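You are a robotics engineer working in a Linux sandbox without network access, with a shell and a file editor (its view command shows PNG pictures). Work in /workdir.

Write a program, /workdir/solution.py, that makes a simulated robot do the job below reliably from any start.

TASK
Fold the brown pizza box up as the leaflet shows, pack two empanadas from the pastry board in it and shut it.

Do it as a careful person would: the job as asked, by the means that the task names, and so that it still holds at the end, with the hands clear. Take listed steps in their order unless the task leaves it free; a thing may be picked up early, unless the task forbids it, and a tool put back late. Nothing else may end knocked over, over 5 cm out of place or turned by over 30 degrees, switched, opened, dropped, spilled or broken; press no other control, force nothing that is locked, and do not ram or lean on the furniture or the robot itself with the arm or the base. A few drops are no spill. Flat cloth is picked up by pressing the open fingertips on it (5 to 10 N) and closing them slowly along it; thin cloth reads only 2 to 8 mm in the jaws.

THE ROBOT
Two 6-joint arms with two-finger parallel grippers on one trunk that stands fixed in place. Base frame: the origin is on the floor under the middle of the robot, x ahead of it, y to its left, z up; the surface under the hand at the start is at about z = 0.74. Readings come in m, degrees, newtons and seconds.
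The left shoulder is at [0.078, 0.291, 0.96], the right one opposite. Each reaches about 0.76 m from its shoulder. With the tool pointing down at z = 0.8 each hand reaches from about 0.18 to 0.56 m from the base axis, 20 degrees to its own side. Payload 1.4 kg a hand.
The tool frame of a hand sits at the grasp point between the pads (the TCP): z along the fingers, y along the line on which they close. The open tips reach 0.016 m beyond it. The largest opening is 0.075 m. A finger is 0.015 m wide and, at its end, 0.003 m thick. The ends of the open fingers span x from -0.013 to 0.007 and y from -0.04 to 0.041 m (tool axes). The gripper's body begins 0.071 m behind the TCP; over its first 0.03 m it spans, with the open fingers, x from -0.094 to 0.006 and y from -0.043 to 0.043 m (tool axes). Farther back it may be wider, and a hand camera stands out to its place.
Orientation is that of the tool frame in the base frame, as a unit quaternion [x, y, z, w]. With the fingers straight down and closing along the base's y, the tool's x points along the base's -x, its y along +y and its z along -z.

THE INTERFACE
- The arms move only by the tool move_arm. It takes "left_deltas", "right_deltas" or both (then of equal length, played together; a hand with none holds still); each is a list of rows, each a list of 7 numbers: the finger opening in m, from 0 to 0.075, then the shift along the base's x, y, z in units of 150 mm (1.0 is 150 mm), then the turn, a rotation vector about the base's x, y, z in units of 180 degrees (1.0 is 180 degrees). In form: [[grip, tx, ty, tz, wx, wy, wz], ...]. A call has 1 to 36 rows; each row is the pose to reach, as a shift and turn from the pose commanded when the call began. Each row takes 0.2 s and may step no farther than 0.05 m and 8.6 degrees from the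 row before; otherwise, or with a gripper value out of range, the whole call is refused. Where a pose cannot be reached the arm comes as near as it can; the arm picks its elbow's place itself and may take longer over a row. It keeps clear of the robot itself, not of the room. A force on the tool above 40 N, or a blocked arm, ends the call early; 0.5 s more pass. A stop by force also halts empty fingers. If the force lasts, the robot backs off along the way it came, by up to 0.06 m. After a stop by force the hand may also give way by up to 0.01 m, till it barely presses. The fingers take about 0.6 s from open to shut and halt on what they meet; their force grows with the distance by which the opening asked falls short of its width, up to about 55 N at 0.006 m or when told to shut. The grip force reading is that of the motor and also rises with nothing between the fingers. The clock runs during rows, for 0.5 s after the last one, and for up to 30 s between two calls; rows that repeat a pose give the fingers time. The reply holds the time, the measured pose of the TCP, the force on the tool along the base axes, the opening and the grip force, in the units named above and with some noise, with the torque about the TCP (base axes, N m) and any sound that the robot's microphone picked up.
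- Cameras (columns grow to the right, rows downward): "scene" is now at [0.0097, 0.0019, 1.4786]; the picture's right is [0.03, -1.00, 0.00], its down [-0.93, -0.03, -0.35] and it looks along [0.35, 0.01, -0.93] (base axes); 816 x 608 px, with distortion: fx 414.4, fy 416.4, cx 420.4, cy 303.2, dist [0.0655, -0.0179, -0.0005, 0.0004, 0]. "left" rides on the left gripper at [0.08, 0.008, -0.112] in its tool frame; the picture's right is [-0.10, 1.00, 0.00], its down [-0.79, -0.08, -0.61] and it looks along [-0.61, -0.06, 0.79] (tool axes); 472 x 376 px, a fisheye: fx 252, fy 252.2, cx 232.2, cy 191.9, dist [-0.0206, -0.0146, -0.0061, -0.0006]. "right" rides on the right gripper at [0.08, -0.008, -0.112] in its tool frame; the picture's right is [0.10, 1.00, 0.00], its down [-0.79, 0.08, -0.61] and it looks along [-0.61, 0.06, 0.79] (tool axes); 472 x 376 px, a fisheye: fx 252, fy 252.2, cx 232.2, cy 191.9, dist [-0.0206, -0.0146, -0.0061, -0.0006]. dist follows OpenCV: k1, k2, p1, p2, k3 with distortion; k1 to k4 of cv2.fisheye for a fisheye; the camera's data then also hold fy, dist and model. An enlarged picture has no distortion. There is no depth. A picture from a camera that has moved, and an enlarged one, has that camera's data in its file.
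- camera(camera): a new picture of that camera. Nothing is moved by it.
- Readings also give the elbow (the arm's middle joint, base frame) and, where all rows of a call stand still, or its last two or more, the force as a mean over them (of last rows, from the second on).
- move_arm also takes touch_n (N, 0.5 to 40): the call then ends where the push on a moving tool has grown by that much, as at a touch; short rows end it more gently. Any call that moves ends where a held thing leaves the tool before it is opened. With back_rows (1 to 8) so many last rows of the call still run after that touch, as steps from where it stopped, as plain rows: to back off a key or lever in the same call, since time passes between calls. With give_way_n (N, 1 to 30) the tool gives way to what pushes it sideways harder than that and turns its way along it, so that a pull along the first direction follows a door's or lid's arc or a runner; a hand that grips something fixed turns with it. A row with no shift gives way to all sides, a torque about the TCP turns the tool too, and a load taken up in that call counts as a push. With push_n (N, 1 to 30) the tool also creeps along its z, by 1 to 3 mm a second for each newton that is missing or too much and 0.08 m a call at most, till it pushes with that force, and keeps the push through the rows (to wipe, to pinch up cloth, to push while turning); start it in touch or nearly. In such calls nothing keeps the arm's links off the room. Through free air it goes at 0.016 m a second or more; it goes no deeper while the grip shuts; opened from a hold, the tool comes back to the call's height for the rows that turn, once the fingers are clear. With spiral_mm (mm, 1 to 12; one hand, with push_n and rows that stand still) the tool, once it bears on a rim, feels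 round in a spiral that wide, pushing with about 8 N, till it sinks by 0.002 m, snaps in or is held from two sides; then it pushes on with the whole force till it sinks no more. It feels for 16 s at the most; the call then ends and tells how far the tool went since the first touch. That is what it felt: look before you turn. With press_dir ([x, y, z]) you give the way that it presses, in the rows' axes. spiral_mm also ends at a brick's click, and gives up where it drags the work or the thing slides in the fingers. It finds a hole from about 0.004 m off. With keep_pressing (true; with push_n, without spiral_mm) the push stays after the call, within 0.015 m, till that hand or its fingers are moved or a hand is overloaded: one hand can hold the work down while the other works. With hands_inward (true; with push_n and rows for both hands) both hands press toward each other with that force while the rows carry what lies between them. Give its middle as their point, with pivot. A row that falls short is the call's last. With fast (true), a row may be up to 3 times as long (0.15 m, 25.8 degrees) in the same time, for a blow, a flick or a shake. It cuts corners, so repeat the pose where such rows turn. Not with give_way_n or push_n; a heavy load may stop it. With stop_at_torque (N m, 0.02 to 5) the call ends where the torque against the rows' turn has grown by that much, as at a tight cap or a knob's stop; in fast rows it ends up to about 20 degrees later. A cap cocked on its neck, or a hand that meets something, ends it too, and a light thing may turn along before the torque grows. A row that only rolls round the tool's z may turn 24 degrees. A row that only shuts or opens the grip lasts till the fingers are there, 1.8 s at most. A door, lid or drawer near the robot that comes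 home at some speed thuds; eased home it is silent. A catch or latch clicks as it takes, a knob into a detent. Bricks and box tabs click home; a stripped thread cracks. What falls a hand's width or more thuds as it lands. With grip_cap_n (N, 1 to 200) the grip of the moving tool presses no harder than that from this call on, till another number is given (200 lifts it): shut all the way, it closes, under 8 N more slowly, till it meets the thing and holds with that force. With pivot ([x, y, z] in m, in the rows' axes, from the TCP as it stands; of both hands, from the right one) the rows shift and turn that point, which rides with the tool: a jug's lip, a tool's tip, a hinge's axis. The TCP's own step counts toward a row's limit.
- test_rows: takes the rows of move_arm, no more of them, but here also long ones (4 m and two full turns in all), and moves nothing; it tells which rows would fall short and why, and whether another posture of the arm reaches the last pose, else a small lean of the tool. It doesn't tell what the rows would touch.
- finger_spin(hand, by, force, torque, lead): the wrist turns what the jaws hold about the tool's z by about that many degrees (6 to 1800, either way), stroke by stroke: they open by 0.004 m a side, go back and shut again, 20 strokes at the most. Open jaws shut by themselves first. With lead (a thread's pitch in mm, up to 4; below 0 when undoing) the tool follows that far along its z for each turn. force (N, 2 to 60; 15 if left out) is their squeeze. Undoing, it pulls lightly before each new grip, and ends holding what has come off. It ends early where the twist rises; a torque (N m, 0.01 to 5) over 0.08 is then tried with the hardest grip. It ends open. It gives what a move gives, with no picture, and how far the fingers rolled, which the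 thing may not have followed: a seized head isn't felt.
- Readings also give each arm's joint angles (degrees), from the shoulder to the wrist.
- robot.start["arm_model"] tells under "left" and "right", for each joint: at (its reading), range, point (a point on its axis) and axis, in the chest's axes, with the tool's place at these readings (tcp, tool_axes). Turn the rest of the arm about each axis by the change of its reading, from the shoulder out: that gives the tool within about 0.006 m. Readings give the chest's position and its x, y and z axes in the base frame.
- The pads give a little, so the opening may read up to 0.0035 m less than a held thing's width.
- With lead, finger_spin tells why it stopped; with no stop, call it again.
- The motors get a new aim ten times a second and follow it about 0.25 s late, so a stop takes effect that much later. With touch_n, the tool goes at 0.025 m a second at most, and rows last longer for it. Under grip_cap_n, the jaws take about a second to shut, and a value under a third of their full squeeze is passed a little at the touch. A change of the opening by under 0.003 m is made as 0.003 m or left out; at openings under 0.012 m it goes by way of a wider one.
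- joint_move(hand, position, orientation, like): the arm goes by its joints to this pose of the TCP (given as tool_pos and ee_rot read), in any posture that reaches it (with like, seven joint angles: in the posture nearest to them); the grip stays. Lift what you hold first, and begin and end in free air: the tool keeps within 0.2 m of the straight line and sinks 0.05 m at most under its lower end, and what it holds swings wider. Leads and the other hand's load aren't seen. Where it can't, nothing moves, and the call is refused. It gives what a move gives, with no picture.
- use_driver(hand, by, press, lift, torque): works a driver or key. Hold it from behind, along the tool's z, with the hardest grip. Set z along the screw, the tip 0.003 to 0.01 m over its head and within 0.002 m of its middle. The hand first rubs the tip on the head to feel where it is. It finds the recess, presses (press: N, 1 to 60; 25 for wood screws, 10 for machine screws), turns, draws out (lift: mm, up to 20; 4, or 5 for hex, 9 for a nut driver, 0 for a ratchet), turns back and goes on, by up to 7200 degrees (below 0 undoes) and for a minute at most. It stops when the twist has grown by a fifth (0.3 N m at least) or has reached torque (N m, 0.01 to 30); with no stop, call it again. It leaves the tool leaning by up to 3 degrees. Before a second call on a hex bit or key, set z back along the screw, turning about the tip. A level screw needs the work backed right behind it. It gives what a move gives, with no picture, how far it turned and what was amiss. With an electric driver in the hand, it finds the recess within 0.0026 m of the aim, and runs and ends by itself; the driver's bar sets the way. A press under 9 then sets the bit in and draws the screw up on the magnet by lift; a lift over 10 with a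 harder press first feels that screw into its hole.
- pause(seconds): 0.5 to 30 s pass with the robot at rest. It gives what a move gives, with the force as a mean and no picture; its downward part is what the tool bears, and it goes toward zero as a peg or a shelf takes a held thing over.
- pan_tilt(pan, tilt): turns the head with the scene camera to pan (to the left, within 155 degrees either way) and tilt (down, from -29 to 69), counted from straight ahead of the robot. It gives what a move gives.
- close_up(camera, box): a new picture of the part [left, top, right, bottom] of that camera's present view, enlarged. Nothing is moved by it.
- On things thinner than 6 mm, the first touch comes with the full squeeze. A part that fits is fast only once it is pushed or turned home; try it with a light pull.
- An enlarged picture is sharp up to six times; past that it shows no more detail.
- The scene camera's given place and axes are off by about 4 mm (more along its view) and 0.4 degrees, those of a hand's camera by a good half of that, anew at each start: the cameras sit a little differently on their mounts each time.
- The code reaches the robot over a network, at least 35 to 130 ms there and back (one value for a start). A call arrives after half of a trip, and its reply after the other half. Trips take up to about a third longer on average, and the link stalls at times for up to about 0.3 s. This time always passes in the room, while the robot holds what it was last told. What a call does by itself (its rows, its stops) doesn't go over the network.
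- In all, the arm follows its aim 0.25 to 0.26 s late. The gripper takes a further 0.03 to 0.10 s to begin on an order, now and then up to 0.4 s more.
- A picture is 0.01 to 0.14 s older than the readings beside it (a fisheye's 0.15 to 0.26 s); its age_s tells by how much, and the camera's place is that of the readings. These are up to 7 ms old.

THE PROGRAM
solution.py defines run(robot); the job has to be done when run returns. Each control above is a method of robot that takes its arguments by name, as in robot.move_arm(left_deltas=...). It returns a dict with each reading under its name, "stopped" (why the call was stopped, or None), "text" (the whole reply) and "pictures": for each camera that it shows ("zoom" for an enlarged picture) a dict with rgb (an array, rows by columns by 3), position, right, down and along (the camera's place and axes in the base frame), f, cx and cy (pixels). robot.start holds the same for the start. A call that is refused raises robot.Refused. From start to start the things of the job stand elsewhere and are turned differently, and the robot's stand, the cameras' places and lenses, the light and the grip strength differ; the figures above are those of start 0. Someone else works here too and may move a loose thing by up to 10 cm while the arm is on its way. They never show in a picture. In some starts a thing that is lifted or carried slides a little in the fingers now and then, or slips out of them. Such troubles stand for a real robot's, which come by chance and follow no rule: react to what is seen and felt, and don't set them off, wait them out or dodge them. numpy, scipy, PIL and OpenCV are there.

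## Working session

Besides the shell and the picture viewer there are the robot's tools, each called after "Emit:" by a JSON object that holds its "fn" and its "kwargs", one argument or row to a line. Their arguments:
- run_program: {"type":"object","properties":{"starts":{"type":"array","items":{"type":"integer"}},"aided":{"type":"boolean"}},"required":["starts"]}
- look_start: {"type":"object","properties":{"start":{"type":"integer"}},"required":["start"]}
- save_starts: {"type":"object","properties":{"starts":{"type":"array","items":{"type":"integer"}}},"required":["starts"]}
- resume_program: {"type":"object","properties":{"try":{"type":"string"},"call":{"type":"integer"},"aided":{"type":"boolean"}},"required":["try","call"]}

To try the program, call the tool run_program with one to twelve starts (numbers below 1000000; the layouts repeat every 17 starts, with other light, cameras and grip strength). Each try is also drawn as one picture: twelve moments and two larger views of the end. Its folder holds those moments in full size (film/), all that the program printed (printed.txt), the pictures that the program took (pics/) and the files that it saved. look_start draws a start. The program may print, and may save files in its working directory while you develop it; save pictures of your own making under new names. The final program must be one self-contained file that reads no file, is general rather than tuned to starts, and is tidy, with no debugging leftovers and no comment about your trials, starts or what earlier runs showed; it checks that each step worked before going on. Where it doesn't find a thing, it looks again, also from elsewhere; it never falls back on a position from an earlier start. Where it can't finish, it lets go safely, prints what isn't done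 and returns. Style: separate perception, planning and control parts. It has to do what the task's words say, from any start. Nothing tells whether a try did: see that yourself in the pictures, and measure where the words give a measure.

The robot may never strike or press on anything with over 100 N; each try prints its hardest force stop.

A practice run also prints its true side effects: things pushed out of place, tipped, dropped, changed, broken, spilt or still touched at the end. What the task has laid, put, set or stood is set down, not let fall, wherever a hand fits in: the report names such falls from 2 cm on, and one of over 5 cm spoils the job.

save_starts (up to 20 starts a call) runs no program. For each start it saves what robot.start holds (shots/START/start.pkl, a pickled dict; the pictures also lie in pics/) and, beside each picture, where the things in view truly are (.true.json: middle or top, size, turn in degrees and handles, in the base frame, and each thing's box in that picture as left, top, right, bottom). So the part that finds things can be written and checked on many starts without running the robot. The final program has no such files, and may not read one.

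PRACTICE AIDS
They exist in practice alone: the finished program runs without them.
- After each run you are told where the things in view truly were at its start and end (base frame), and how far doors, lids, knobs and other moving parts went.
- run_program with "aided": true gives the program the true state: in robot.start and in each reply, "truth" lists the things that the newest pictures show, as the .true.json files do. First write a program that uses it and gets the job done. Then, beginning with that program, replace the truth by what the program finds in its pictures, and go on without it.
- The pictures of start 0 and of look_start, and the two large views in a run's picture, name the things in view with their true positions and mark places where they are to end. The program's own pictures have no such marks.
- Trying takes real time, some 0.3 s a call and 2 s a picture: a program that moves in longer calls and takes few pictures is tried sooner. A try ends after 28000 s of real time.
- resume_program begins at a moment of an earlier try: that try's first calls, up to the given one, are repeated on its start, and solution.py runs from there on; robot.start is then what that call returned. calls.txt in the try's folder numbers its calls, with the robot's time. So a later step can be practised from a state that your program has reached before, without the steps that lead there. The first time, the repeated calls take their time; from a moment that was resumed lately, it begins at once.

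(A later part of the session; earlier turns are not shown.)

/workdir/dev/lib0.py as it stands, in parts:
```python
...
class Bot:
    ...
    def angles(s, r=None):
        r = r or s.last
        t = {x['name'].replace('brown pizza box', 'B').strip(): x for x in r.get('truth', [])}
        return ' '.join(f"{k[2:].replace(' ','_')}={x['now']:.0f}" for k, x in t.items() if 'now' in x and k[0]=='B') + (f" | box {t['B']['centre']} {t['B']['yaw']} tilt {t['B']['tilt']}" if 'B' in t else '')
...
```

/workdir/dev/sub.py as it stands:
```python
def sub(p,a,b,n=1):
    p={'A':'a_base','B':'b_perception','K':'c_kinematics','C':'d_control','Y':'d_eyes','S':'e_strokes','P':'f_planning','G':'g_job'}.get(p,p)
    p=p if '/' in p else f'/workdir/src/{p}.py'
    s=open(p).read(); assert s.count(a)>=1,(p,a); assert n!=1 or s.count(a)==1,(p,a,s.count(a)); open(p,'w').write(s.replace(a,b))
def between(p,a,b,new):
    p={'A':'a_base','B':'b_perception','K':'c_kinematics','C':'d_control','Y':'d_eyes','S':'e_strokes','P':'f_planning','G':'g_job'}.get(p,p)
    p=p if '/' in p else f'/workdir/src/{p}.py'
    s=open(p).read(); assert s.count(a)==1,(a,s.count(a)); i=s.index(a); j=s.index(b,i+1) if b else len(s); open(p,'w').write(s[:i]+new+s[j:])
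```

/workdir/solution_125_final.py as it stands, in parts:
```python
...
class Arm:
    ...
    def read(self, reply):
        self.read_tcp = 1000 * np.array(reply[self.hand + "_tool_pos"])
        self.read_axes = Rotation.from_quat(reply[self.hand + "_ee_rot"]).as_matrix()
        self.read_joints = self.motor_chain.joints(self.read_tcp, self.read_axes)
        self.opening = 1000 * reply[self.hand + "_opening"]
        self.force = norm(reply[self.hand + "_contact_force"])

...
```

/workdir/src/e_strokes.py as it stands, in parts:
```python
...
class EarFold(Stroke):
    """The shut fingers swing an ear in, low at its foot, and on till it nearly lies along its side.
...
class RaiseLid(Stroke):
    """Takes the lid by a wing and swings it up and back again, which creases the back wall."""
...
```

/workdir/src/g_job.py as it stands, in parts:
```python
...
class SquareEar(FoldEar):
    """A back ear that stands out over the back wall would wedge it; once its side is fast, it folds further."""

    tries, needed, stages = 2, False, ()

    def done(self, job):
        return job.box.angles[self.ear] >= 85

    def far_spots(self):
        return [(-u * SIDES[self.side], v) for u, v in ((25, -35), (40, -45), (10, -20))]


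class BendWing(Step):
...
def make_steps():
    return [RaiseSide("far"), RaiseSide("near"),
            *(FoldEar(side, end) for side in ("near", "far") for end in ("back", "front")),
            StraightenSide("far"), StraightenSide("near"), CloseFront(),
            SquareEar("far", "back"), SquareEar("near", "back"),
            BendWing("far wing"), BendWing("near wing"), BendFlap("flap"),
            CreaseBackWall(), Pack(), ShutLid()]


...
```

```bash
cd /workdir && cat > /tmp/ed.py <<'E'
exec(open('/workdir/dev/sub.py').read())
sub('G','''    tries, needed, stages = 2, False, ()

    def done(self, job):
        return job.box.angles[self.ear] >= 85
''','''    tries, needed, stages = 2, False, ()

    def __init__(self, side):
        super().__init__(side, "back")
        self.what, self.watch = f"square the {self.ear}", {self.ear: (30, 100)}

    def done(self, job):
        return job.box.angles[self.ear] >= 85
''')
sub('G','''            SquareEar("far", "back"), SquareEar("near", "back"),
            BendWing(''','''            SquareEar("far"), SquareEar("near"), BendWing(''')
E
python3 /tmp/ed.py; cat dev/build.py; sed -n 150,215p dev/hooks.py
```

```text
import sys,re,ast
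parts='a_base b_perception d_eyes c_kinematics f_planning d_control e_strokes g_job'.split()
src=''.join(open(f'/workdir/src/{p}.py').read() for p in parts)
def dev(options):
    return src+f'\nDEV_OPTIONS = {options!r}\n'+open('/workdir/dev/hooks.py').read()
def final():
    lines=[l for l in src.split('\n') if not re.search(r'\bnote(_\w+)?\(',l)]
    out='\n'.join(lines)
    out=re.sub(r'except Setback as setback:(?!\n.*setback)','except Setback:',out)
    ast.parse(out); assert 'dev_' not in out
    return out
if __name__=='__main__':
    if sys.argv[1:2]==['final']: text=final()
    else:
        o={}
        for a in sys.argv[1:]:
            k,v=a.split('=',1); o[k]={'1':True,'0':False}.get(v,v)
        text=dev(o)
    ast.parse(text); open('/workdir/solution.py','w').write(text); print('built',text.count('\n'),'lines')
_relocate = Job.relocate


def _dev_relocate(self):
    if DEV["stop"] == "relocate":
        _dump((self, {k: v for k, v in _S.items() if k not in ("robot", "job")}), f"ck_{_S['n']}.pkl")
        raise _Stop()
    return _relocate(self)


Job.relocate = _dev_relocate
_run = run


def run(robot):
    _S["robot"] = robot
    _take_truth(robot.start)
    try:
        if DEV["resume"]:
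            job, state = _load(DEV["resume"])
            _S.update(state)
            fresh = Job.__new__(Job)
            if DEV.get("steps", True):
                names = [s.what for s in job.steps]
                job.steps = [s for s in make_steps() if s.what in names]
            for arm in job.bot.arms.values():
                arm.read(robot.start)
            exec(DEV.get("do", ""), globals(), dict(job=job))
            try:
                job.work()
            except GiveUp as reason:
                note("GAVE UP", reason)
                print("gave up", reason)
        else:
            exec(DEV.get("do", ""), globals())
            _run(robot)
        note("END", "TRUE", _angles(_S["truth"]), _place())
    except _Stop:
        note("STOPPED")
    except Exception:
        note("CRASH", _tb.format_exc())
        print("CRASH", _tb.format_exc()[-400:])


_calibrate = Job.calibrate


def _dev_calibrate(self, hand):
    if DEV["stop"] == "calibrate":
        raise _Stop()
    return _calibrate(self, hand)


Job.calibrate = _dev_calibrate
```

```bash
cd /workdir && cat > /tmp/do.py <<'E'
_b=EarFold.behind
EarFold.behind=lambda s,a,*r:_b(s,min(a,152) if s.ear=="far back ear" and s.box.angles["front wall"]<45 and s.box.angles[s.ear]<30 else a,*r)
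_rr=RaiseLid.run
def _run_short(s,bot):
    if s.slope<3:
        w=s.on_wing; s.on_wing=lambda a,*r,**k:w(30 if a==54 else min(a,52),*r,**k)
    _rr(s,bot)
RaiseLid.run=_run_short
E
python3 dev/build.py truth=0 "do=$(cat /tmp/do.py)" && python3 dev/dry2.py 0:1 2>&1 | tail -3 | cut -c1-600; python3 dev/build.py truth=0 "do=$(cat /tmp/do.py)"
```

```text
built 3117 lines
start 0 1 moves 5 whole calls 725 pics 115 robot 939s cpu 133s
built 3117 lines
```

Emit:
{"fn": "run_program", "kwargs": {
  "starts": [178,180,204,208,216,220,209,210,213,221],
  "aided": true
}}

```text
start 178: the program ran to its end; ended at 486 s after 407 calls; force stops 0; side effects: none; picture: runs/126_start178/film.png
truly, at the start (base frame, m): brown pizza box middle [0.459, 0.096, 0.741], turned -12.0 degrees; empanada middle [0.572, -0.232, 0.769], turned -106.0 degrees; brown pizza box inside top [0.46, 0.098, 0.743], turned -12.0 degrees; empanada middle [0.48, -0.217, 0.769], turned -94.0 degrees; brown pizza box left back ear middle [0.379, 0.213, 0.741], turned to 0.0 degrees (shut 90.0, open 0.0); brown pizza box left side middle [0.358, 0.117, 0.741], turned to 0.0 degrees (shut 90.0, open 0.0); brown pizza box back wall middle [0.479, 0.192, 0.741], turned to -0.0 degrees (shut 90.0, open 0.0); brown pizza box left lid wing middle [0.408, 0.305, 0.741], turned to 0.0 degrees (shut 90.0, open 0.0); brown pizza box left front ear middle [0.338, 0.019, 0.741], turned to -0.0 degrees (shut 90.0, open 0.0); brown pizza box lid middle [0.498, 0.283, 0.741], turned to 0.0 degrees (shut 90.0, open 0.0); brown pizza box front wall middle [0.439, 0.0, 0.741], turned to -0.0 degrees (shut 90.0, open 0.0); ring nut middle [0.41, -0.54, 0.75], turned 180.0 degrees; brown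 pizza box wall top middle [0.434, -0.025, 0.741], turned to -0.0 degrees (shut 90.0, open 0.0); brown pizza box right back ear middle [0.58, 0.171, 0.741], turned to 0.0 degrees (shut 90.0, open 0.0); brown pizza box right side middle [0.56, 0.075, 0.741], turned to 0.0 degrees (shut 90.0, open 0.0); brown pizza box inner wall middle [0.429, -0.049, 0.741], turned to 0.0 degrees (shut 90.0, open 0.0)
truly, at the end (base frame, m): brown pizza box middle [0.429, 0.09, 0.742], turned 5.0 degrees; empanada middle [0.572, -0.232, 0.769], turned -106.0 degrees; brown pizza box inside top [0.429, 0.092, 0.743], turned 5.0 degrees; empanada middle [0.48, -0.217, 0.769], turned -94.0 degrees; brown pizza box left back ear middle [0.326, 0.176, 0.763], turned to -34.9 degrees (shut 90.0, open 0.0); brown pizza box front wall middle [0.437, -0.008, 0.741], turned to 0.0 degrees (shut 90.0, open 0.0); brown pizza box wall top middle [0.439, -0.032, 0.742], turned to 0.2 degrees (shut 90.0, open 0.0); brown pizza box inner wall middle [0.441, -0.057, 0.742], turned to 0.2 degrees (shut 90.0, open 0.0); brown pizza box right front ear middle [0.526, -0.002, 0.762], turned to -11.8 degrees (shut 90.0, open 0.0); brown pizza box left side middle [0.347, 0.084, 0.763], turned to 88.7 degrees (shut 90.0, open 0.0); brown pizza box left front ear middle [0.34, -0.012, 0.763], turned to -34.9 degrees (shut 90.0, open 0.0); brown pizza box left lid wing middle [0.321, 0.276, 0.742], turned to 0.1 degrees (shut 90.0, open 0.0); brown pizza box right side middle [0.512, 0.097, 0.763], turned to 84.7 degrees (shut 90.0, open 0.0); brown pizza box back wall middle [0.421, 0.188, 0.742], turned to -0.1 degrees (shut 90.0, open 0.0); brown pizza box lid middle [0.414, 0.281, 0.741], turned to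 0.1 degrees (shut 90.0, open 0.0); brown pizza box right back ear middle [0.51, 0.194, 0.762], turned to -11.8 degrees (shut 90.0, open 0.0)
truly, parts that move: brown pizza box left back ear turns from 90 (shut) to 0 (open) degrees: 0 at the start, -73.8 to 0.1 on the way, -34.9 at the end; brown pizza box left side turns from 90 (shut) to 0 (open) degrees: 0 at the start, 0 to 159.6 on the way, 88.7 at the end; brown pizza box back wall turns from 90 (shut) to 0 (open) degrees: -0 at the start, -0.1 to 0.1 on the way, -0.1 at the end; brown pizza box left lid wing turns from 90 (shut) to 0 (open) degrees: 0 at the start, 0 to 0.1 on the way, 0.1 at the end; brown pizza box left front ear turns from 90 (shut) to 0 (open) degrees: -0 at the start, -73.9 to 0.1 on the way, -34.9 at the end; brown pizza box lid turns from 90 (shut) to 0 (open) degrees: 0 at the start, -0.1 to 0.1 on the way, 0.1 at the end; brown pizza box front wall turns from 90 (shut) to 0 (open) degrees: -0 at the start, -0.1 to 0.2 on the way, 0 at the end; brown pizza box wall top turns from 90 (shut) to 0 (open) degrees: -0 at the start, -0.1 to 0.2 on the way, 0.2 at the end
Gave up: <lambda>() got an unexpected keyword argument 'rows'. Not done: fold the near back ear in; fold the near front ear in; fold the far back ear in; fold the far front ear in; straighten the far side; straighten the near side; fold the front wall over and click its tabs in; square the far back ear; square the near back ear; bend the lid's far wing up; bend the lid's near wing up; bend the lid's flap up; crease the back wall; pack two empanadas; shut the lid.

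start 180: the program ran to its end; ended at 491 s after 375 calls; force stops 0; side effects: none; picture: runs/126_start180/film.png
truly, at the start (base frame, m): brown pizza box middle [0.322, 0.086, 0.741], turned 1.0 degrees; empanada middle [0.257, -0.207, 0.769], turned 95.0 degrees; brown pizza box inside top [0.322, 0.087, 0.743], turned 1.0 degrees; empanada middle [0.348, -0.188, 0.769], turned 107.0 degrees; pastry board middle [0.302, -0.197, 0.747], turned 102.0 degrees; brown pizza box left side middle [0.219, 0.083, 0.741], turned to 0.0 degrees (shut 90.0, open 0.0); brown pizza box inner wall middle [0.326, -0.062, 0.741], turned to 0.0 degrees (shut 90.0, open 0.0); brown pizza box left back ear middle [0.217, 0.181, 0.741], turned to 0.0 degrees (shut 90.0, open 0.0); brown pizza box back wall middle [0.32, 0.184, 0.741], turned to -0.0 degrees (shut 90.0, open 0.0); brown pizza box wall top middle [0.325, -0.037, 0.741], turned to -0.0 degrees (shut 90.0, open 0.0); brown pizza box left front ear middle [0.222, -0.017, 0.741], turned to -0.0 degrees (shut 90.0, open 0.0); rusty sieve middle [0.42, -0.33, 0.786], turned -90.0 degrees; brown pizza box front wall middle [0.325, -0.013, 0.741], turned to -0.0 degrees (shut 90.0, open 0.0); brown pizza box right side middle [0.425, 0.088, 0.741], turned to 0.0 degrees (shut 90.0, open 0.0); new sieve middle [0.31, -0.41, 0.786], turned -90.0 degrees; brown pizza box left lid wing middle [0.224, 0.277, 0.741], turned to 0.0 degrees (shut 90.0, open 0.0)
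truly, at the end (base frame, m): brown pizza box middle [0.363, 0.176, 0.742], turned 4.0 degrees; empanada middle [0.257, -0.207, 0.769], turned 95.0 degrees; brown pizza box inside top [0.363, 0.178, 0.743], turned 4.0 degrees; brown pizza box left back ear middle [0.26, 0.261, 0.763], turned to -36.9 degrees (shut 90.0, open 0.0); brown pizza box front wall middle [0.371, 0.078, 0.742], turned to -0.0 degrees (shut 90.0, open 0.0); brown pizza box wall top middle [0.372, 0.053, 0.742], turned to 0.2 degrees (shut 90.0, open 0.0); brown pizza box inner wall middle [0.374, 0.029, 0.742], turned to 0.1 degrees (shut 90.0, open 0.0); brown pizza box right front ear middle [0.461, 0.084, 0.762], turned to -14.4 degrees (shut 90.0, open 0.0); brown pizza box left front ear middle [0.273, 0.074, 0.763], turned to -36.9 degrees (shut 90.0, open 0.0); brown pizza box left side middle [0.282, 0.17, 0.763], turned to 89.5 degrees (shut 90.0, open 0.0); brown pizza box left lid wing middle [0.256, 0.363, 0.742], turned to 0.1 degrees (shut 90.0, open 0.0); brown pizza box right side middle [0.446, 0.182, 0.763], turned to 84.8 degrees (shut 90.0, open 0.0); brown pizza box back wall middle [0.356, 0.274, 0.742], turned to -0.0 degrees (shut 90.0, open 0.0); brown pizza box lid middle [0.349, 0.367, 0.741], turned to 0.0 degrees (shut 90.0, open 0.0); brown pizza box right back ear middle [0.445, 0.279, 0.762], turned to -14.4 degrees (shut 90.0, open 0.0); leaflet middle [0.593, 0.151, 0.873], turned -93.0 degrees
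truly, parts that move: brown pizza box left side turns from 90 (shut) to 0 (open) degrees: 0 at the start, 0 to 160.3 on the way, 89.5 at the end; brown pizza box inner wall turns from 90 (shut) to 0 (open) degrees: 0 at the start, 0 to 0.1 on the way, 0.1 at the end; brown pizza box left back ear turns from 90 (shut) to 0 (open) degrees: 0 at the start, -76.3 to 0.1 on the way, -36.9 at the end; brown pizza box back wall turns from 90 (shut) to 0 (open) degrees: -0 at the start, -0 to 0.1 on the way, -0 at the end; brown pizza box wall top turns from 90 (shut) to 0 (open) degrees: -0 at the start, -0.1 to 0.2 on the way, 0.2 at the end; brown pizza box left front ear turns from 90 (shut) to 0 (open) degrees: -0 at the start, -76.3 to 0.1 on the way, -36.9 at the end; brown pizza box front wall turns from 90 (shut) to 0 (open) degrees: -0 at the start, -0 to 0.1 on the way, -0 at the end; brown pizza box right side turns from 90 (shut) to 0 (open) degrees: 0 at the start, 0 to 148.1 on the way, 84.8 at the end
Gave up: <lambda>() got an unexpected keyword argument 'rows'. Not done: fold the near back ear in; fold the near front ear in; fold the far back ear in; fold the far front ear in; straighten the far side; straighten the near side; fold the front wall over and click its tabs in; square the far back ear; square the near back ear; bend the lid's far wing up; bend the lid's near wing up; bend the lid's flap up; crease the back wall; pack two empanadas; shut the lid.

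start 204: the program ran to its end; ended at 461 s after 321 calls; force stops 0; side effects: none; picture: runs/126_start204/film.png
truly, at the start (base frame, m): brown pizza box middle [0.261, 0.141, 0.741], turned -39.0 degrees; empanada middle [0.296, -0.126, 0.769], turned -121.0 degrees; brown pizza box inside top [0.262, 0.142, 0.743], turned -39.0 degrees; empanada middle [0.372, -0.18, 0.769], turned -133.0 degrees; brown pizza box right side middle [0.342, 0.076, 0.741], turned to 0.0 degrees (shut 90.0, open 0.0); brown pizza box back wall middle [0.323, 0.217, 0.741], turned to -0.0 degrees (shut 90.0, open 0.0); brown pizza box right back ear middle [0.403, 0.152, 0.741], turned to 0.0 degrees (shut 90.0, open 0.0); new sieve middle [0.31, -0.41, 0.786], turned -90.0 degrees; brown pizza box front wall middle [0.2, 0.064, 0.741], turned to -0.0 degrees (shut 90.0, open 0.0); brown pizza box right front ear middle [0.279, -0.002, 0.741], turned to -0.0 degrees (shut 90.0, open 0.0); brown pizza box wall top middle [0.184, 0.045, 0.741], turned to 0.0 degrees (shut 90.0, open 0.0); brown pizza box left side middle [0.181, 0.205, 0.741], turned to 0.0 degrees (shut 90.0, open 0.0); ring nut middle [0.21, -0.44, 0.75], turned 180.0 degrees; brown pizza box left back ear middle [0.242, 0.281, 0.741], turned to 0.0 degrees (shut 90.0, open 0.0); brown pizza box lid middle [0.381, 0.29, 0.741], turned to 0.0 degrees (shut 90.0, open 0.0); brown pizza box right lid wing middle [0.456, 0.233, 0.741], turned to 0.0 degrees (shut 90.0, open 0.0)
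truly, at the end (base frame, m): brown pizza box middle [0.371, 0.175, 0.742], turned 5.0 degrees; empanada middle [0.296, -0.126, 0.769], turned -121.0 degrees; brown pizza box inside top [0.371, 0.177, 0.743], turned 5.0 degrees; empanada middle [0.372, -0.18, 0.769], turned -133.0 degrees; brown pizza box left back ear middle [0.267, 0.26, 0.763], turned to -36.9 degrees (shut 90.0, open 0.0); brown pizza box front wall middle [0.379, 0.077, 0.742], turned to 0.0 degrees (shut 90.0, open 0.0); brown pizza box wall top middle [0.381, 0.053, 0.742], turned to 0.3 degrees (shut 90.0, open 0.0); brown pizza box inner wall middle [0.383, 0.028, 0.742], turned to -0.0 degrees (shut 90.0, open 0.0); brown pizza box left front ear middle [0.281, 0.073, 0.763], turned to -36.9 degrees (shut 90.0, open 0.0); brown pizza box right front ear middle [0.475, 0.087, 0.763], turned to -31.3 degrees (shut 90.0, open 0.0); brown pizza box left side middle [0.289, 0.169, 0.763], turned to 88.7 degrees (shut 90.0, open 0.0); brown pizza box left lid wing middle [0.262, 0.361, 0.742], turned to 0.1 degrees (shut 90.0, open 0.0); brown pizza box right side middle [0.453, 0.182, 0.763], turned to 88.2 degrees (shut 90.0, open 0.0); brown pizza box back wall middle [0.363, 0.273, 0.742], turned to -0.0 degrees (shut 90.0, open 0.0); brown pizza box lid middle [0.355, 0.366, 0.741], turned to 0.0 degrees (shut 90.0, open 0.0); brown pizza box right back ear middle [0.458, 0.277, 0.763], turned to -31.4 degrees (shut 90.0, open 0.0)
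truly, parts that move: brown pizza box right side turns from 90 (shut) to 0 (open) degrees: 0 at the start, 0 to 152.4 on the way, 88.2 at the end; brown pizza box back wall turns from 90 (shut) to 0 (open) degrees: -0 at the start, -0.4 to 0.1 on the way, -0 at the end; brown pizza box right back ear turns from 90 (shut) to 0 (open) degrees: 0 at the start, -48.1 to 0.1 on the way, -31.4 at the end; brown pizza box front wall turns from 90 (shut) to 0 (open) degrees: -0 at the start, -0 to 0.3 on the way, 0 at the end; brown pizza box right front ear turns from 90 (shut) to 0 (open) degrees: -0 at the start, -48.1 to -0 on the way, -31.3 at the end; brown pizza box wall top turns from 90 (shut) to 0 (open) degrees: 0 at the start, 0 to 0.3 on the way, 0.3 at the end; brown pizza box left side turns from 90 (shut) to 0 (open) degrees: 0 at the start, 0 to 160.3 on the way, 88.7 at the end; brown pizza box left back ear turns from 90 (shut) to 0 (open) degrees: 0 at the start, -76.1 to 0.1 on the way, -36.9 at the end
Gave up: <lambda>() got an unexpected keyword argument 'rows'. Not done: fold the near back ear in; fold the near front ear in; fold the far back ear in; fold the far front ear in; straighten the far side; straighten the near side; fold the front wall over and click its tabs in; square the far back ear; square the near back ear; bend the lid's far wing up; bend the lid's near wing up; bend the lid's flap up; crease the back wall; pack two empanadas; shut the lid.

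start 208: the program ran to its end; ended at 511 s after 414 calls; force stops 0; side effects: none; picture: runs/126_start208/film.png
truly, at the start (base frame, m): brown pizza box middle [0.274, 0.017, 0.741], turned -13.0 degrees; empanada middle [0.252, -0.275, 0.769], turned -106.0 degrees; brown pizza box inside top [0.274, 0.019, 0.743], turned -13.0 degrees; empanada middle [0.339, -0.309, 0.769], turned -118.0 degrees; pastry board middle [0.295, -0.292, 0.747], turned -111.0 degrees; brown pizza box lid flap middle [0.336, 0.29, 0.741], turned to 0.0 degrees (shut 90.0, open 0.0); rusty sieve middle [0.42, -0.48, 0.786], turned -90.0 degrees; brown pizza box left lid wing middle [0.226, 0.227, 0.741], turned to 0.0 degrees (shut 90.0, open 0.0); brown pizza box lid middle [0.316, 0.204, 0.741], turned to 0.0 degrees (shut 90.0, open 0.0); brown pizza box right front ear middle [0.352, -0.104, 0.741], turned to -0.0 degrees (shut 90.0, open 0.0); brown pizza box inner wall middle [0.241, -0.127, 0.741], turned to 0.0 degrees (shut 90.0, open 0.0); brown pizza box wall top middle [0.247, -0.103, 0.741], turned to -0.0 degrees (shut 90.0, open 0.0); brown pizza box right lid wing middle [0.408, 0.186, 0.741], turned to 0.0 degrees (shut 90.0, open 0.0); brown pizza box front wall middle [0.252, -0.079, 0.741], turned to -0.0 degrees (shut 90.0, open 0.0); new sieve middle [0.31, -0.56, 0.786], turned -90.0 degrees; brown pizza box back wall middle [0.296, 0.113, 0.741], turned to -0.0 degrees (shut 90.0, open 0.0)
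truly, at the end (base frame, m): brown pizza box middle [0.388, 0.111, 0.742], turned 16.0 degrees; empanada middle [0.252, -0.275, 0.769], turned -106.0 degrees; brown pizza box inside top [0.388, 0.113, 0.743], turned 16.0 degrees; empanada middle [0.339, -0.309, 0.769], turned -118.0 degrees; brown pizza box left back ear middle [0.269, 0.174, 0.761], turned to -35.2 degrees (shut 90.0, open 0.0); brown pizza box front wall middle [0.415, 0.017, 0.742], turned to -0.0 degrees (shut 90.0, open 0.0); brown pizza box wall top middle [0.422, -0.007, 0.742], turned to 0.3 degrees (shut 90.0, open 0.0); brown pizza box inner wall middle [0.429, -0.031, 0.742], turned to 0.2 degrees (shut 90.0, open 0.0); brown pizza box right front ear middle [0.506, 0.044, 0.762], turned to -27.5 degrees (shut 90.0, open 0.0); brown pizza box left side middle [0.308, 0.088, 0.763], turned to 83.8 degrees (shut 90.0, open 0.0); brown pizza box left front ear middle [0.319, -0.008, 0.761], turned to -35.2 degrees (shut 90.0, open 0.0); brown pizza box left lid wing middle [0.245, 0.272, 0.742], turned to 0.1 degrees (shut 90.0, open 0.0); brown pizza box back wall middle [0.361, 0.206, 0.742], turned to -0.0 degrees (shut 90.0, open 0.0); brown pizza box right side middle [0.468, 0.134, 0.763], turned to 87.3 degrees (shut 90.0, open 0.0); brown pizza box lid middle [0.336, 0.295, 0.741], turned to 0.0 degrees (shut 90.0, open 0.0); brown pizza box right back ear middle [0.452, 0.228, 0.762], turned to -27.6 degrees (shut 90.0, open 0.0)
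truly, parts that move: brown pizza box lid flap turns from 90 (shut) to 0 (open) degrees: 0 at the start, 0 to 0.1 on the way, 0.1 at the end; brown pizza box left lid wing turns from 90 (shut) to 0 (open) degrees: 0 at the start, 0 to 0.1 on the way, 0.1 at the end; brown pizza box lid turns from 90 (shut) to 0 (open) degrees: 0 at the start, -0.1 to 0 on the way, 0 at the end; brown pizza box right front ear turns from 90 (shut) to 0 (open) degrees: -0 at the start, -45.3 to -0 on the way, -27.5 at the end; brown pizza box inner wall turns from 90 (shut) to 0 (open) degrees: 0 at the start, 0 to 0.2 on the way, 0.2 at the end; brown pizza box wall top turns from 90 (shut) to 0 (open) degrees: -0 at the start, -0 to 0.3 on the way, 0.3 at the end; brown pizza box right lid wing turns from 90 (shut) to 0 (open) degrees: 0 at the start, 0 to 0.1 on the way, 0.1 at the end; brown pizza box front wall turns from 90 (shut) to 0 (open) degrees: -0 at the start, -0 to 0.2 on the way, -0 at the end
Gave up: <lambda>() got an unexpected keyword argument 'rows'. Not done: fold the near back ear in; fold the near front ear in; fold the far back ear in; fold the far front ear in; straighten the far side; straighten the near side; fold the front wall over and click its tabs in; square the far back ear; square the near back ear; bend the lid's far wing up; bend the lid's near wing up; bend the lid's flap up; crease the back wall; pack two empanadas; shut the lid.

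start 216: the program ran to its end; ended at 376 s after 323 calls; force stops 0; side effects: none; picture: runs/126_start216/film.png
truly, at the start (base frame, m): brown pizza box middle [0.333, 0.183, 0.741], turned -6.0 degrees; empanada middle [0.339, -0.156, 0.769], turned 23.0 degrees; brown pizza box inside top [0.333, 0.185, 0.743], turned -6.0 degrees; empanada middle [0.386, -0.237, 0.769], turned 35.0 degrees; pastry board middle [0.363, -0.196, 0.747], turned 30.0 degrees; brown pizza box left front ear middle [0.221, 0.093, 0.741], turned to -0.0 degrees (shut 90.0, open 0.0); brown pizza box front wall middle [0.324, 0.086, 0.741], turned to -0.0 degrees (shut 90.0, open 0.0); brown pizza box wall top middle [0.321, 0.061, 0.741], turned to -0.0 degrees (shut 90.0, open 0.0); brown pizza box inner wall middle [0.319, 0.036, 0.741], turned to 0.0 degrees (shut 90.0, open 0.0); brown pizza box left side middle [0.23, 0.193, 0.741], turned to 0.0 degrees (shut 90.0, open 0.0); brown pizza box right front ear middle [0.426, 0.074, 0.741], turned to -0.0 degrees (shut 90.0, open 0.0); brown pizza box right side middle [0.436, 0.173, 0.741], turned to 0.0 degrees (shut 90.0, open 0.0); brown pizza box left back ear middle [0.24, 0.29, 0.741], turned to 0.0 degrees (shut 90.0, open 0.0); brown pizza box back wall middle [0.343, 0.281, 0.741], turned to -0.0 degrees (shut 90.0, open 0.0); rusty sieve middle [0.47, -0.38, 0.786], turned -90.0 degrees; brown pizza box right back ear middle [0.445, 0.271, 0.741], turned to 0.0 degrees (shut 90.0, open 0.0)
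truly, at the end (base frame, m): brown pizza box middle [0.358, 0.175, 0.742], turned 18.0 degrees; empanada middle [0.339, -0.156, 0.769], turned 23.0 degrees; brown pizza box inside top [0.357, 0.177, 0.743], turned 18.0 degrees; brown pizza box left back ear middle [0.238, 0.234, 0.763], turned to -34.3 degrees (shut 90.0, open 0.0); brown pizza box front wall middle [0.389, 0.082, 0.742], turned to -0.0 degrees (shut 90.0, open 0.0); brown pizza box wall top middle [0.397, 0.058, 0.742], turned to 0.2 degrees (shut 90.0, open 0.0); brown pizza box inner wall middle [0.404, 0.035, 0.742], turned to 0.1 degrees (shut 90.0, open 0.0); brown pizza box right front ear middle [0.48, 0.115, 0.763], turned to -34.2 degrees (shut 90.0, open 0.0); brown pizza box left front ear middle [0.296, 0.054, 0.763], turned to -34.3 degrees (shut 90.0, open 0.0); brown pizza box left side middle [0.28, 0.15, 0.763], turned to 89.5 degrees (shut 90.0, open 0.0); brown pizza box left lid wing middle [0.208, 0.33, 0.742], turned to 0.1 degrees (shut 90.0, open 0.0); brown pizza box right side middle [0.436, 0.201, 0.763], turned to 88.4 degrees (shut 90.0, open 0.0); brown pizza box back wall middle [0.327, 0.269, 0.742], turned to -0.0 degrees (shut 90.0, open 0.0); brown pizza box lid middle [0.298, 0.357, 0.741], turned to 0.0 degrees (shut 90.0, open 0.0); brown pizza box right back ear middle [0.42, 0.294, 0.763], turned to -34.2 degrees (shut 90.0, open 0.0); brown pizza box lid flap middle [0.27, 0.441, 0.742], turned to 0.4 degrees (shut 90.0, open 0.0)
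truly, parts that move: brown pizza box left front ear turns from 90 (shut) to 0 (open) degrees: -0 at the start, -72.2 to -0 on the way, -34.3 at the end; brown pizza box front wall turns from 90 (shut) to 0 (open) degrees: -0 at the start, -0 to 0.1 on the way, -0 at the end; brown pizza box wall top turns from 90 (shut) to 0 (open) degrees: -0 at the start, -0.1 to 0.2 on the way, 0.2 at the end; brown pizza box inner wall turns from 90 (shut) to 0 (open) degrees: 0 at the start, 0 to 0.1 on the way, 0.1 at the end; brown pizza box left side turns from 90 (shut) to 0 (open) degrees: 0 at the start, 0 to 159.3 on the way, 89.5 at the end; brown pizza box right front ear turns from 90 (shut) to 0 (open) degrees: -0 at the start, -70.5 to -0 on the way, -34.2 at the end; brown pizza box right side turns from 90 (shut) to 0 (open) degrees: 0 at the start, 0 to 158.9 on the way, 88.4 at the end; brown pizza box left back ear turns from 90 (shut) to 0 (open) degrees: 0 at the start, -72.1 to 0 on the way, -34.3 at the end
Gave up: <lambda>() got an unexpected keyword argument 'rows'. Not done: fold the near back ear in; fold the near front ear in; fold the far back ear in; fold the far front ear in; straighten the far side; straighten the near side; fold the front wall over and click its tabs in; square the far back ear; square the near back ear; bend the lid's far wing up; bend the lid's near wing up; bend the lid's flap up; crease the back wall; pack two empanadas; shut the lid.

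start 220: the program ran to its end; ended at 434 s after 349 calls; force stops 0; side effects: none; picture: runs/126_start220/film.png
truly, at the start (base frame, m): brown pizza box middle [0.387, 0.152, 0.741], turned -6.0 degrees; empanada middle [0.333, -0.188, 0.769], turned 117.0 degrees; brown pizza box inside top [0.387, 0.153, 0.743], turned -6.0 degrees; empanada middle [0.41, -0.136, 0.769], turned 129.0 degrees; new sieve middle [0.36, -0.46, 0.786], turned -90.0 degrees; ring nut middle [0.26, -0.49, 0.75], turned 180.0 degrees; brown pizza box left side middle [0.285, 0.163, 0.741], turned to 0.0 degrees (shut 90.0, open 0.0); brown pizza box left front ear middle [0.274, 0.063, 0.741], turned to -0.0 degrees (shut 90.0, open 0.0); brown pizza box left back ear middle [0.295, 0.26, 0.741], turned to 0.0 degrees (shut 90.0, open 0.0); brown pizza box front wall middle [0.377, 0.054, 0.741], turned to -0.0 degrees (shut 90.0, open 0.0); brown pizza box back wall middle [0.398, 0.249, 0.741], turned to -0.0 degrees (shut 90.0, open 0.0); rusty sieve middle [0.47, -0.38, 0.786], turned -90.0 degrees; brown pizza box wall top middle [0.374, 0.029, 0.741], turned to -0.0 degrees (shut 90.0, open 0.0); brown pizza box inner wall middle [0.372, 0.005, 0.741], turned to 0.0 degrees (shut 90.0, open 0.0); brown pizza box right side middle [0.49, 0.141, 0.741], turned to 0.0 degrees (shut 90.0, open 0.0); brown pizza box left lid wing middle [0.315, 0.354, 0.741], turned to 0.0 degrees (shut 90.0, open 0.0)
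truly, at the end (base frame, m): brown pizza box middle [0.375, 0.153, 0.742], turned 10.0 degrees; empanada middle [0.333, -0.188, 0.769], turned 117.0 degrees; brown pizza box inside top [0.375, 0.154, 0.743], turned 10.0 degrees; empanada middle [0.41, -0.136, 0.769], turned 129.0 degrees; brown pizza box left back ear middle [0.264, 0.227, 0.763], turned to -36.3 degrees (shut 90.0, open 0.0); brown pizza box front wall middle [0.393, 0.056, 0.742], turned to -0.0 degrees (shut 90.0, open 0.0); brown pizza box wall top middle [0.397, 0.032, 0.742], turned to 0.2 degrees (shut 90.0, open 0.0); brown pizza box inner wall middle [0.402, 0.007, 0.742], turned to 0.1 degrees (shut 90.0, open 0.0); brown pizza box right front ear middle [0.488, 0.076, 0.762], turned to -32.7 degrees (shut 90.0, open 0.0); brown pizza box left side middle [0.295, 0.138, 0.763], turned to 90.0 degrees (shut 90.0, open 0.0); brown pizza box left front ear middle [0.296, 0.041, 0.763], turned to -36.2 degrees (shut 90.0, open 0.0); brown pizza box left lid wing middle [0.248, 0.327, 0.742], turned to 0.1 degrees (shut 90.0, open 0.0); brown pizza box back wall middle [0.357, 0.249, 0.742], turned to -0.0 degrees (shut 90.0, open 0.0); brown pizza box right side middle [0.456, 0.168, 0.763], turned to 88.1 degrees (shut 90.0, open 0.0); brown pizza box lid middle [0.34, 0.341, 0.741], turned to 0.0 degrees (shut 90.0, open 0.0); brown pizza box right back ear middle [0.452, 0.262, 0.762], turned to -32.9 degrees (shut 90.0, open 0.0)
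truly, parts that move: brown pizza box left side turns from 90 (shut) to 0 (open) degrees: 0 at the start, 0 to 160 on the way, 90 at the end; brown pizza box left front ear turns from 90 (shut) to 0 (open) degrees: -0 at the start, -75.3 to -0 on the way, -36.2 at the end; brown pizza box left back ear turns from 90 (shut) to 0 (open) degrees: 0 at the start, -75.3 to 0 on the way, -36.3 at the end; brown pizza box front wall turns from 90 (shut) to 0 (open) degrees: -0 at the start, -0 to 0.2 on the way, -0 at the end; brown pizza box back wall turns from 90 (shut) to 0 (open) degrees: -0 at the start, -0 to 0.1 on the way, -0 at the end; brown pizza box wall top turns from 90 (shut) to 0 (open) degrees: -0 at the start, -0.1 to 0.2 on the way, 0.2 at the end; brown pizza box inner wall turns from 90 (shut) to 0 (open) degrees: 0 at the start, 0 to 0.1 on the way, 0.1 at the end; brown pizza box right side turns from 90 (shut) to 0 (open) degrees: 0 at the start, 0 to 154.2 on the way, 88.1 at the end
Gave up: <lambda>() got an unexpected keyword argument 'rows'. Not done: fold the near back ear in; fold the near front ear in; fold the far back ear in; fold the far front ear in; straighten the far side; straighten the near side; fold the front wall over and click its tabs in; square the far back ear; square the near back ear; bend the lid's far wing up; bend the lid's near wing up; bend the lid's flap up; crease the back wall; pack two empanadas; shut the lid.

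start 209: the program ran to its end; ended at 470 s after 393 calls; force stops 0; side effects: none; picture: runs/126_start209/film.png
truly, at the start (base frame, m): brown pizza box middle [0.465, 0.065, 0.741], turned -13.0 degrees; empanada middle [0.547, -0.222, 0.769], turned -75.0 degrees; brown pizza box inside top [0.466, 0.067, 0.743], turned -13.0 degrees; empanada middle [0.639, -0.206, 0.769], turned -87.0 degrees; ring nut middle [0.41, -0.49, 0.75], turned 180.0 degrees; new sieve middle [0.51, -0.46, 0.786], turned -90.0 degrees; brown pizza box left lid wing middle [0.418, 0.275, 0.741], turned to 0.0 degrees (shut 90.0, open 0.0); brown pizza box lid flap middle [0.529, 0.338, 0.741], turned to 0.0 degrees (shut 90.0, open 0.0); brown pizza box left back ear middle [0.387, 0.184, 0.741], turned to 0.0 degrees (shut 90.0, open 0.0); brown pizza box lid middle [0.509, 0.252, 0.741], turned to 0.0 degrees (shut 90.0, open 0.0); scrap tray middle [0.51, -0.8, 0.755], turned -90.0 degrees; brown pizza box back wall middle [0.488, 0.161, 0.741], turned to -0.0 degrees (shut 90.0, open 0.0); rusty sieve middle [0.62, -0.38, 0.786], turned -90.0 degrees; brown pizza box left side middle [0.365, 0.089, 0.741], turned to 0.0 degrees (shut 90.0, open 0.0); brown pizza box right lid wing middle [0.6, 0.233, 0.741], turned to 0.0 degrees (shut 90.0, open 0.0)
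truly, at the end (base frame, m): brown pizza box middle [0.426, 0.084, 0.742], turned 5.0 degrees; empanada middle [0.547, -0.222, 0.769], turned -75.0 degrees; brown pizza box inside top [0.426, 0.086, 0.743], turned 5.0 degrees; empanada middle [0.639, -0.206, 0.769], turned -87.0 degrees; brown pizza box left back ear middle [0.322, 0.168, 0.763], turned to -36.5 degrees (shut 90.0, open 0.0); brown pizza box front wall middle [0.435, -0.014, 0.742], turned to 0.0 degrees (shut 90.0, open 0.0); brown pizza box wall top middle [0.437, -0.039, 0.742], turned to 0.2 degrees (shut 90.0, open 0.0); brown pizza box inner wall middle [0.439, -0.063, 0.742], turned to 0.2 degrees (shut 90.0, open 0.0); brown pizza box right front ear middle [0.526, -0.007, 0.762], turned to -18.6 degrees (shut 90.0, open 0.0); brown pizza box left front ear middle [0.337, -0.019, 0.763], turned to -36.5 degrees (shut 90.0, open 0.0); brown pizza box left side middle [0.345, 0.077, 0.763], turned to 88.9 degrees (shut 90.0, open 0.0); brown pizza box left lid wing middle [0.317, 0.269, 0.742], turned to 0.1 degrees (shut 90.0, open 0.0); brown pizza box right side middle [0.509, 0.091, 0.763], turned to 85.3 degrees (shut 90.0, open 0.0); brown pizza box back wall middle [0.418, 0.182, 0.742], turned to -0.0 degrees (shut 90.0, open 0.0); brown pizza box lid middle [0.41, 0.275, 0.741], turned to 0.0 degrees (shut 90.0, open 0.0); brown pizza box right back ear middle [0.509, 0.188, 0.762], turned to -18.7 degrees (shut 90.0, open 0.0)
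truly, parts that move: brown pizza box left lid wing turns from 90 (shut) to 0 (open) degrees: 0 at the start, 0 to 0.1 on the way, 0.1 at the end; brown pizza box lid flap turns from 90 (shut) to 0 (open) degrees: 0 at the start, 0 to 0.3 on the way, 0.3 at the end; brown pizza box left back ear turns from 90 (shut) to 0 (open) degrees: 0 at the start, -75.9 to 0 on the way, -36.5 at the end; brown pizza box lid turns from 90 (shut) to 0 (open) degrees: 0 at the start, 0 to 0 on the way, 0 at the end; brown pizza box back wall turns from 90 (shut) to 0 (open) degrees: -0 at the start, -0.1 to -0 on the way, -0 at the end; brown pizza box left side turns from 90 (shut) to 0 (open) degrees: 0 at the start, 0 to 160.3 on the way, 88.9 at the end; brown pizza box right lid wing turns from 90 (shut) to 0 (open) degrees: 0 at the start, 0 to 0.1 on the way, 0 at the end; brown pizza box right back ear turns from 90 (shut) to 0 (open) degrees: 0 at the start, -38.2 to 0.1 on the way, -18.7 at the end
Gave up: <lambda>() got an unexpected keyword argument 'rows'. Not done: fold the near back ear in; fold the near front ear in; fold the far back ear in; fold the far front ear in; straighten the far side; straighten the near side; fold the front wall over and click its tabs in; square the far back ear; square the near back ear; bend the lid's far wing up; bend the lid's near wing up; bend the lid's flap up; crease the back wall; pack two empanadas; shut the lid.

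start 210: the program ran to its end; ended at 501 s after 394 calls; force stops 0; side effects: none; picture: runs/126_start210/film.png
truly, at the start (base frame, m): brown pizza box middle [0.473, 0.114, 0.741], turned -34.0 degrees; empanada middle [0.475, -0.25, 0.769], turned 164.0 degrees; brown pizza box inside top [0.474, 0.116, 0.743], turned -34.0 degrees; empanada middle [0.49, -0.158, 0.769], turned 176.0 degrees; ring nut middle [0.41, -0.49, 0.75], turned 180.0 degrees; brown pizza box left lid wing middle [0.504, 0.327, 0.741], turned to 0.0 degrees (shut 90.0, open 0.0); new sieve middle [0.51, -0.46, 0.786], turned -90.0 degrees; brown pizza box left back ear middle [0.442, 0.253, 0.741], turned to 0.0 degrees (shut 90.0, open 0.0); brown pizza box lid flap middle [0.629, 0.346, 0.741], turned to 0.0 degrees (shut 90.0, open 0.0); brown pizza box left side middle [0.387, 0.172, 0.741], turned to 0.0 degrees (shut 90.0, open 0.0); brown pizza box lid middle [0.579, 0.273, 0.741], turned to 0.0 degrees (shut 90.0, open 0.0); pastry board middle [0.483, -0.204, 0.747], turned 171.0 degrees; rusty sieve middle [0.62, -0.38, 0.786], turned -90.0 degrees; brown pizza box back wall middle [0.527, 0.196, 0.741], turned to -0.0 degrees (shut 90.0, open 0.0)
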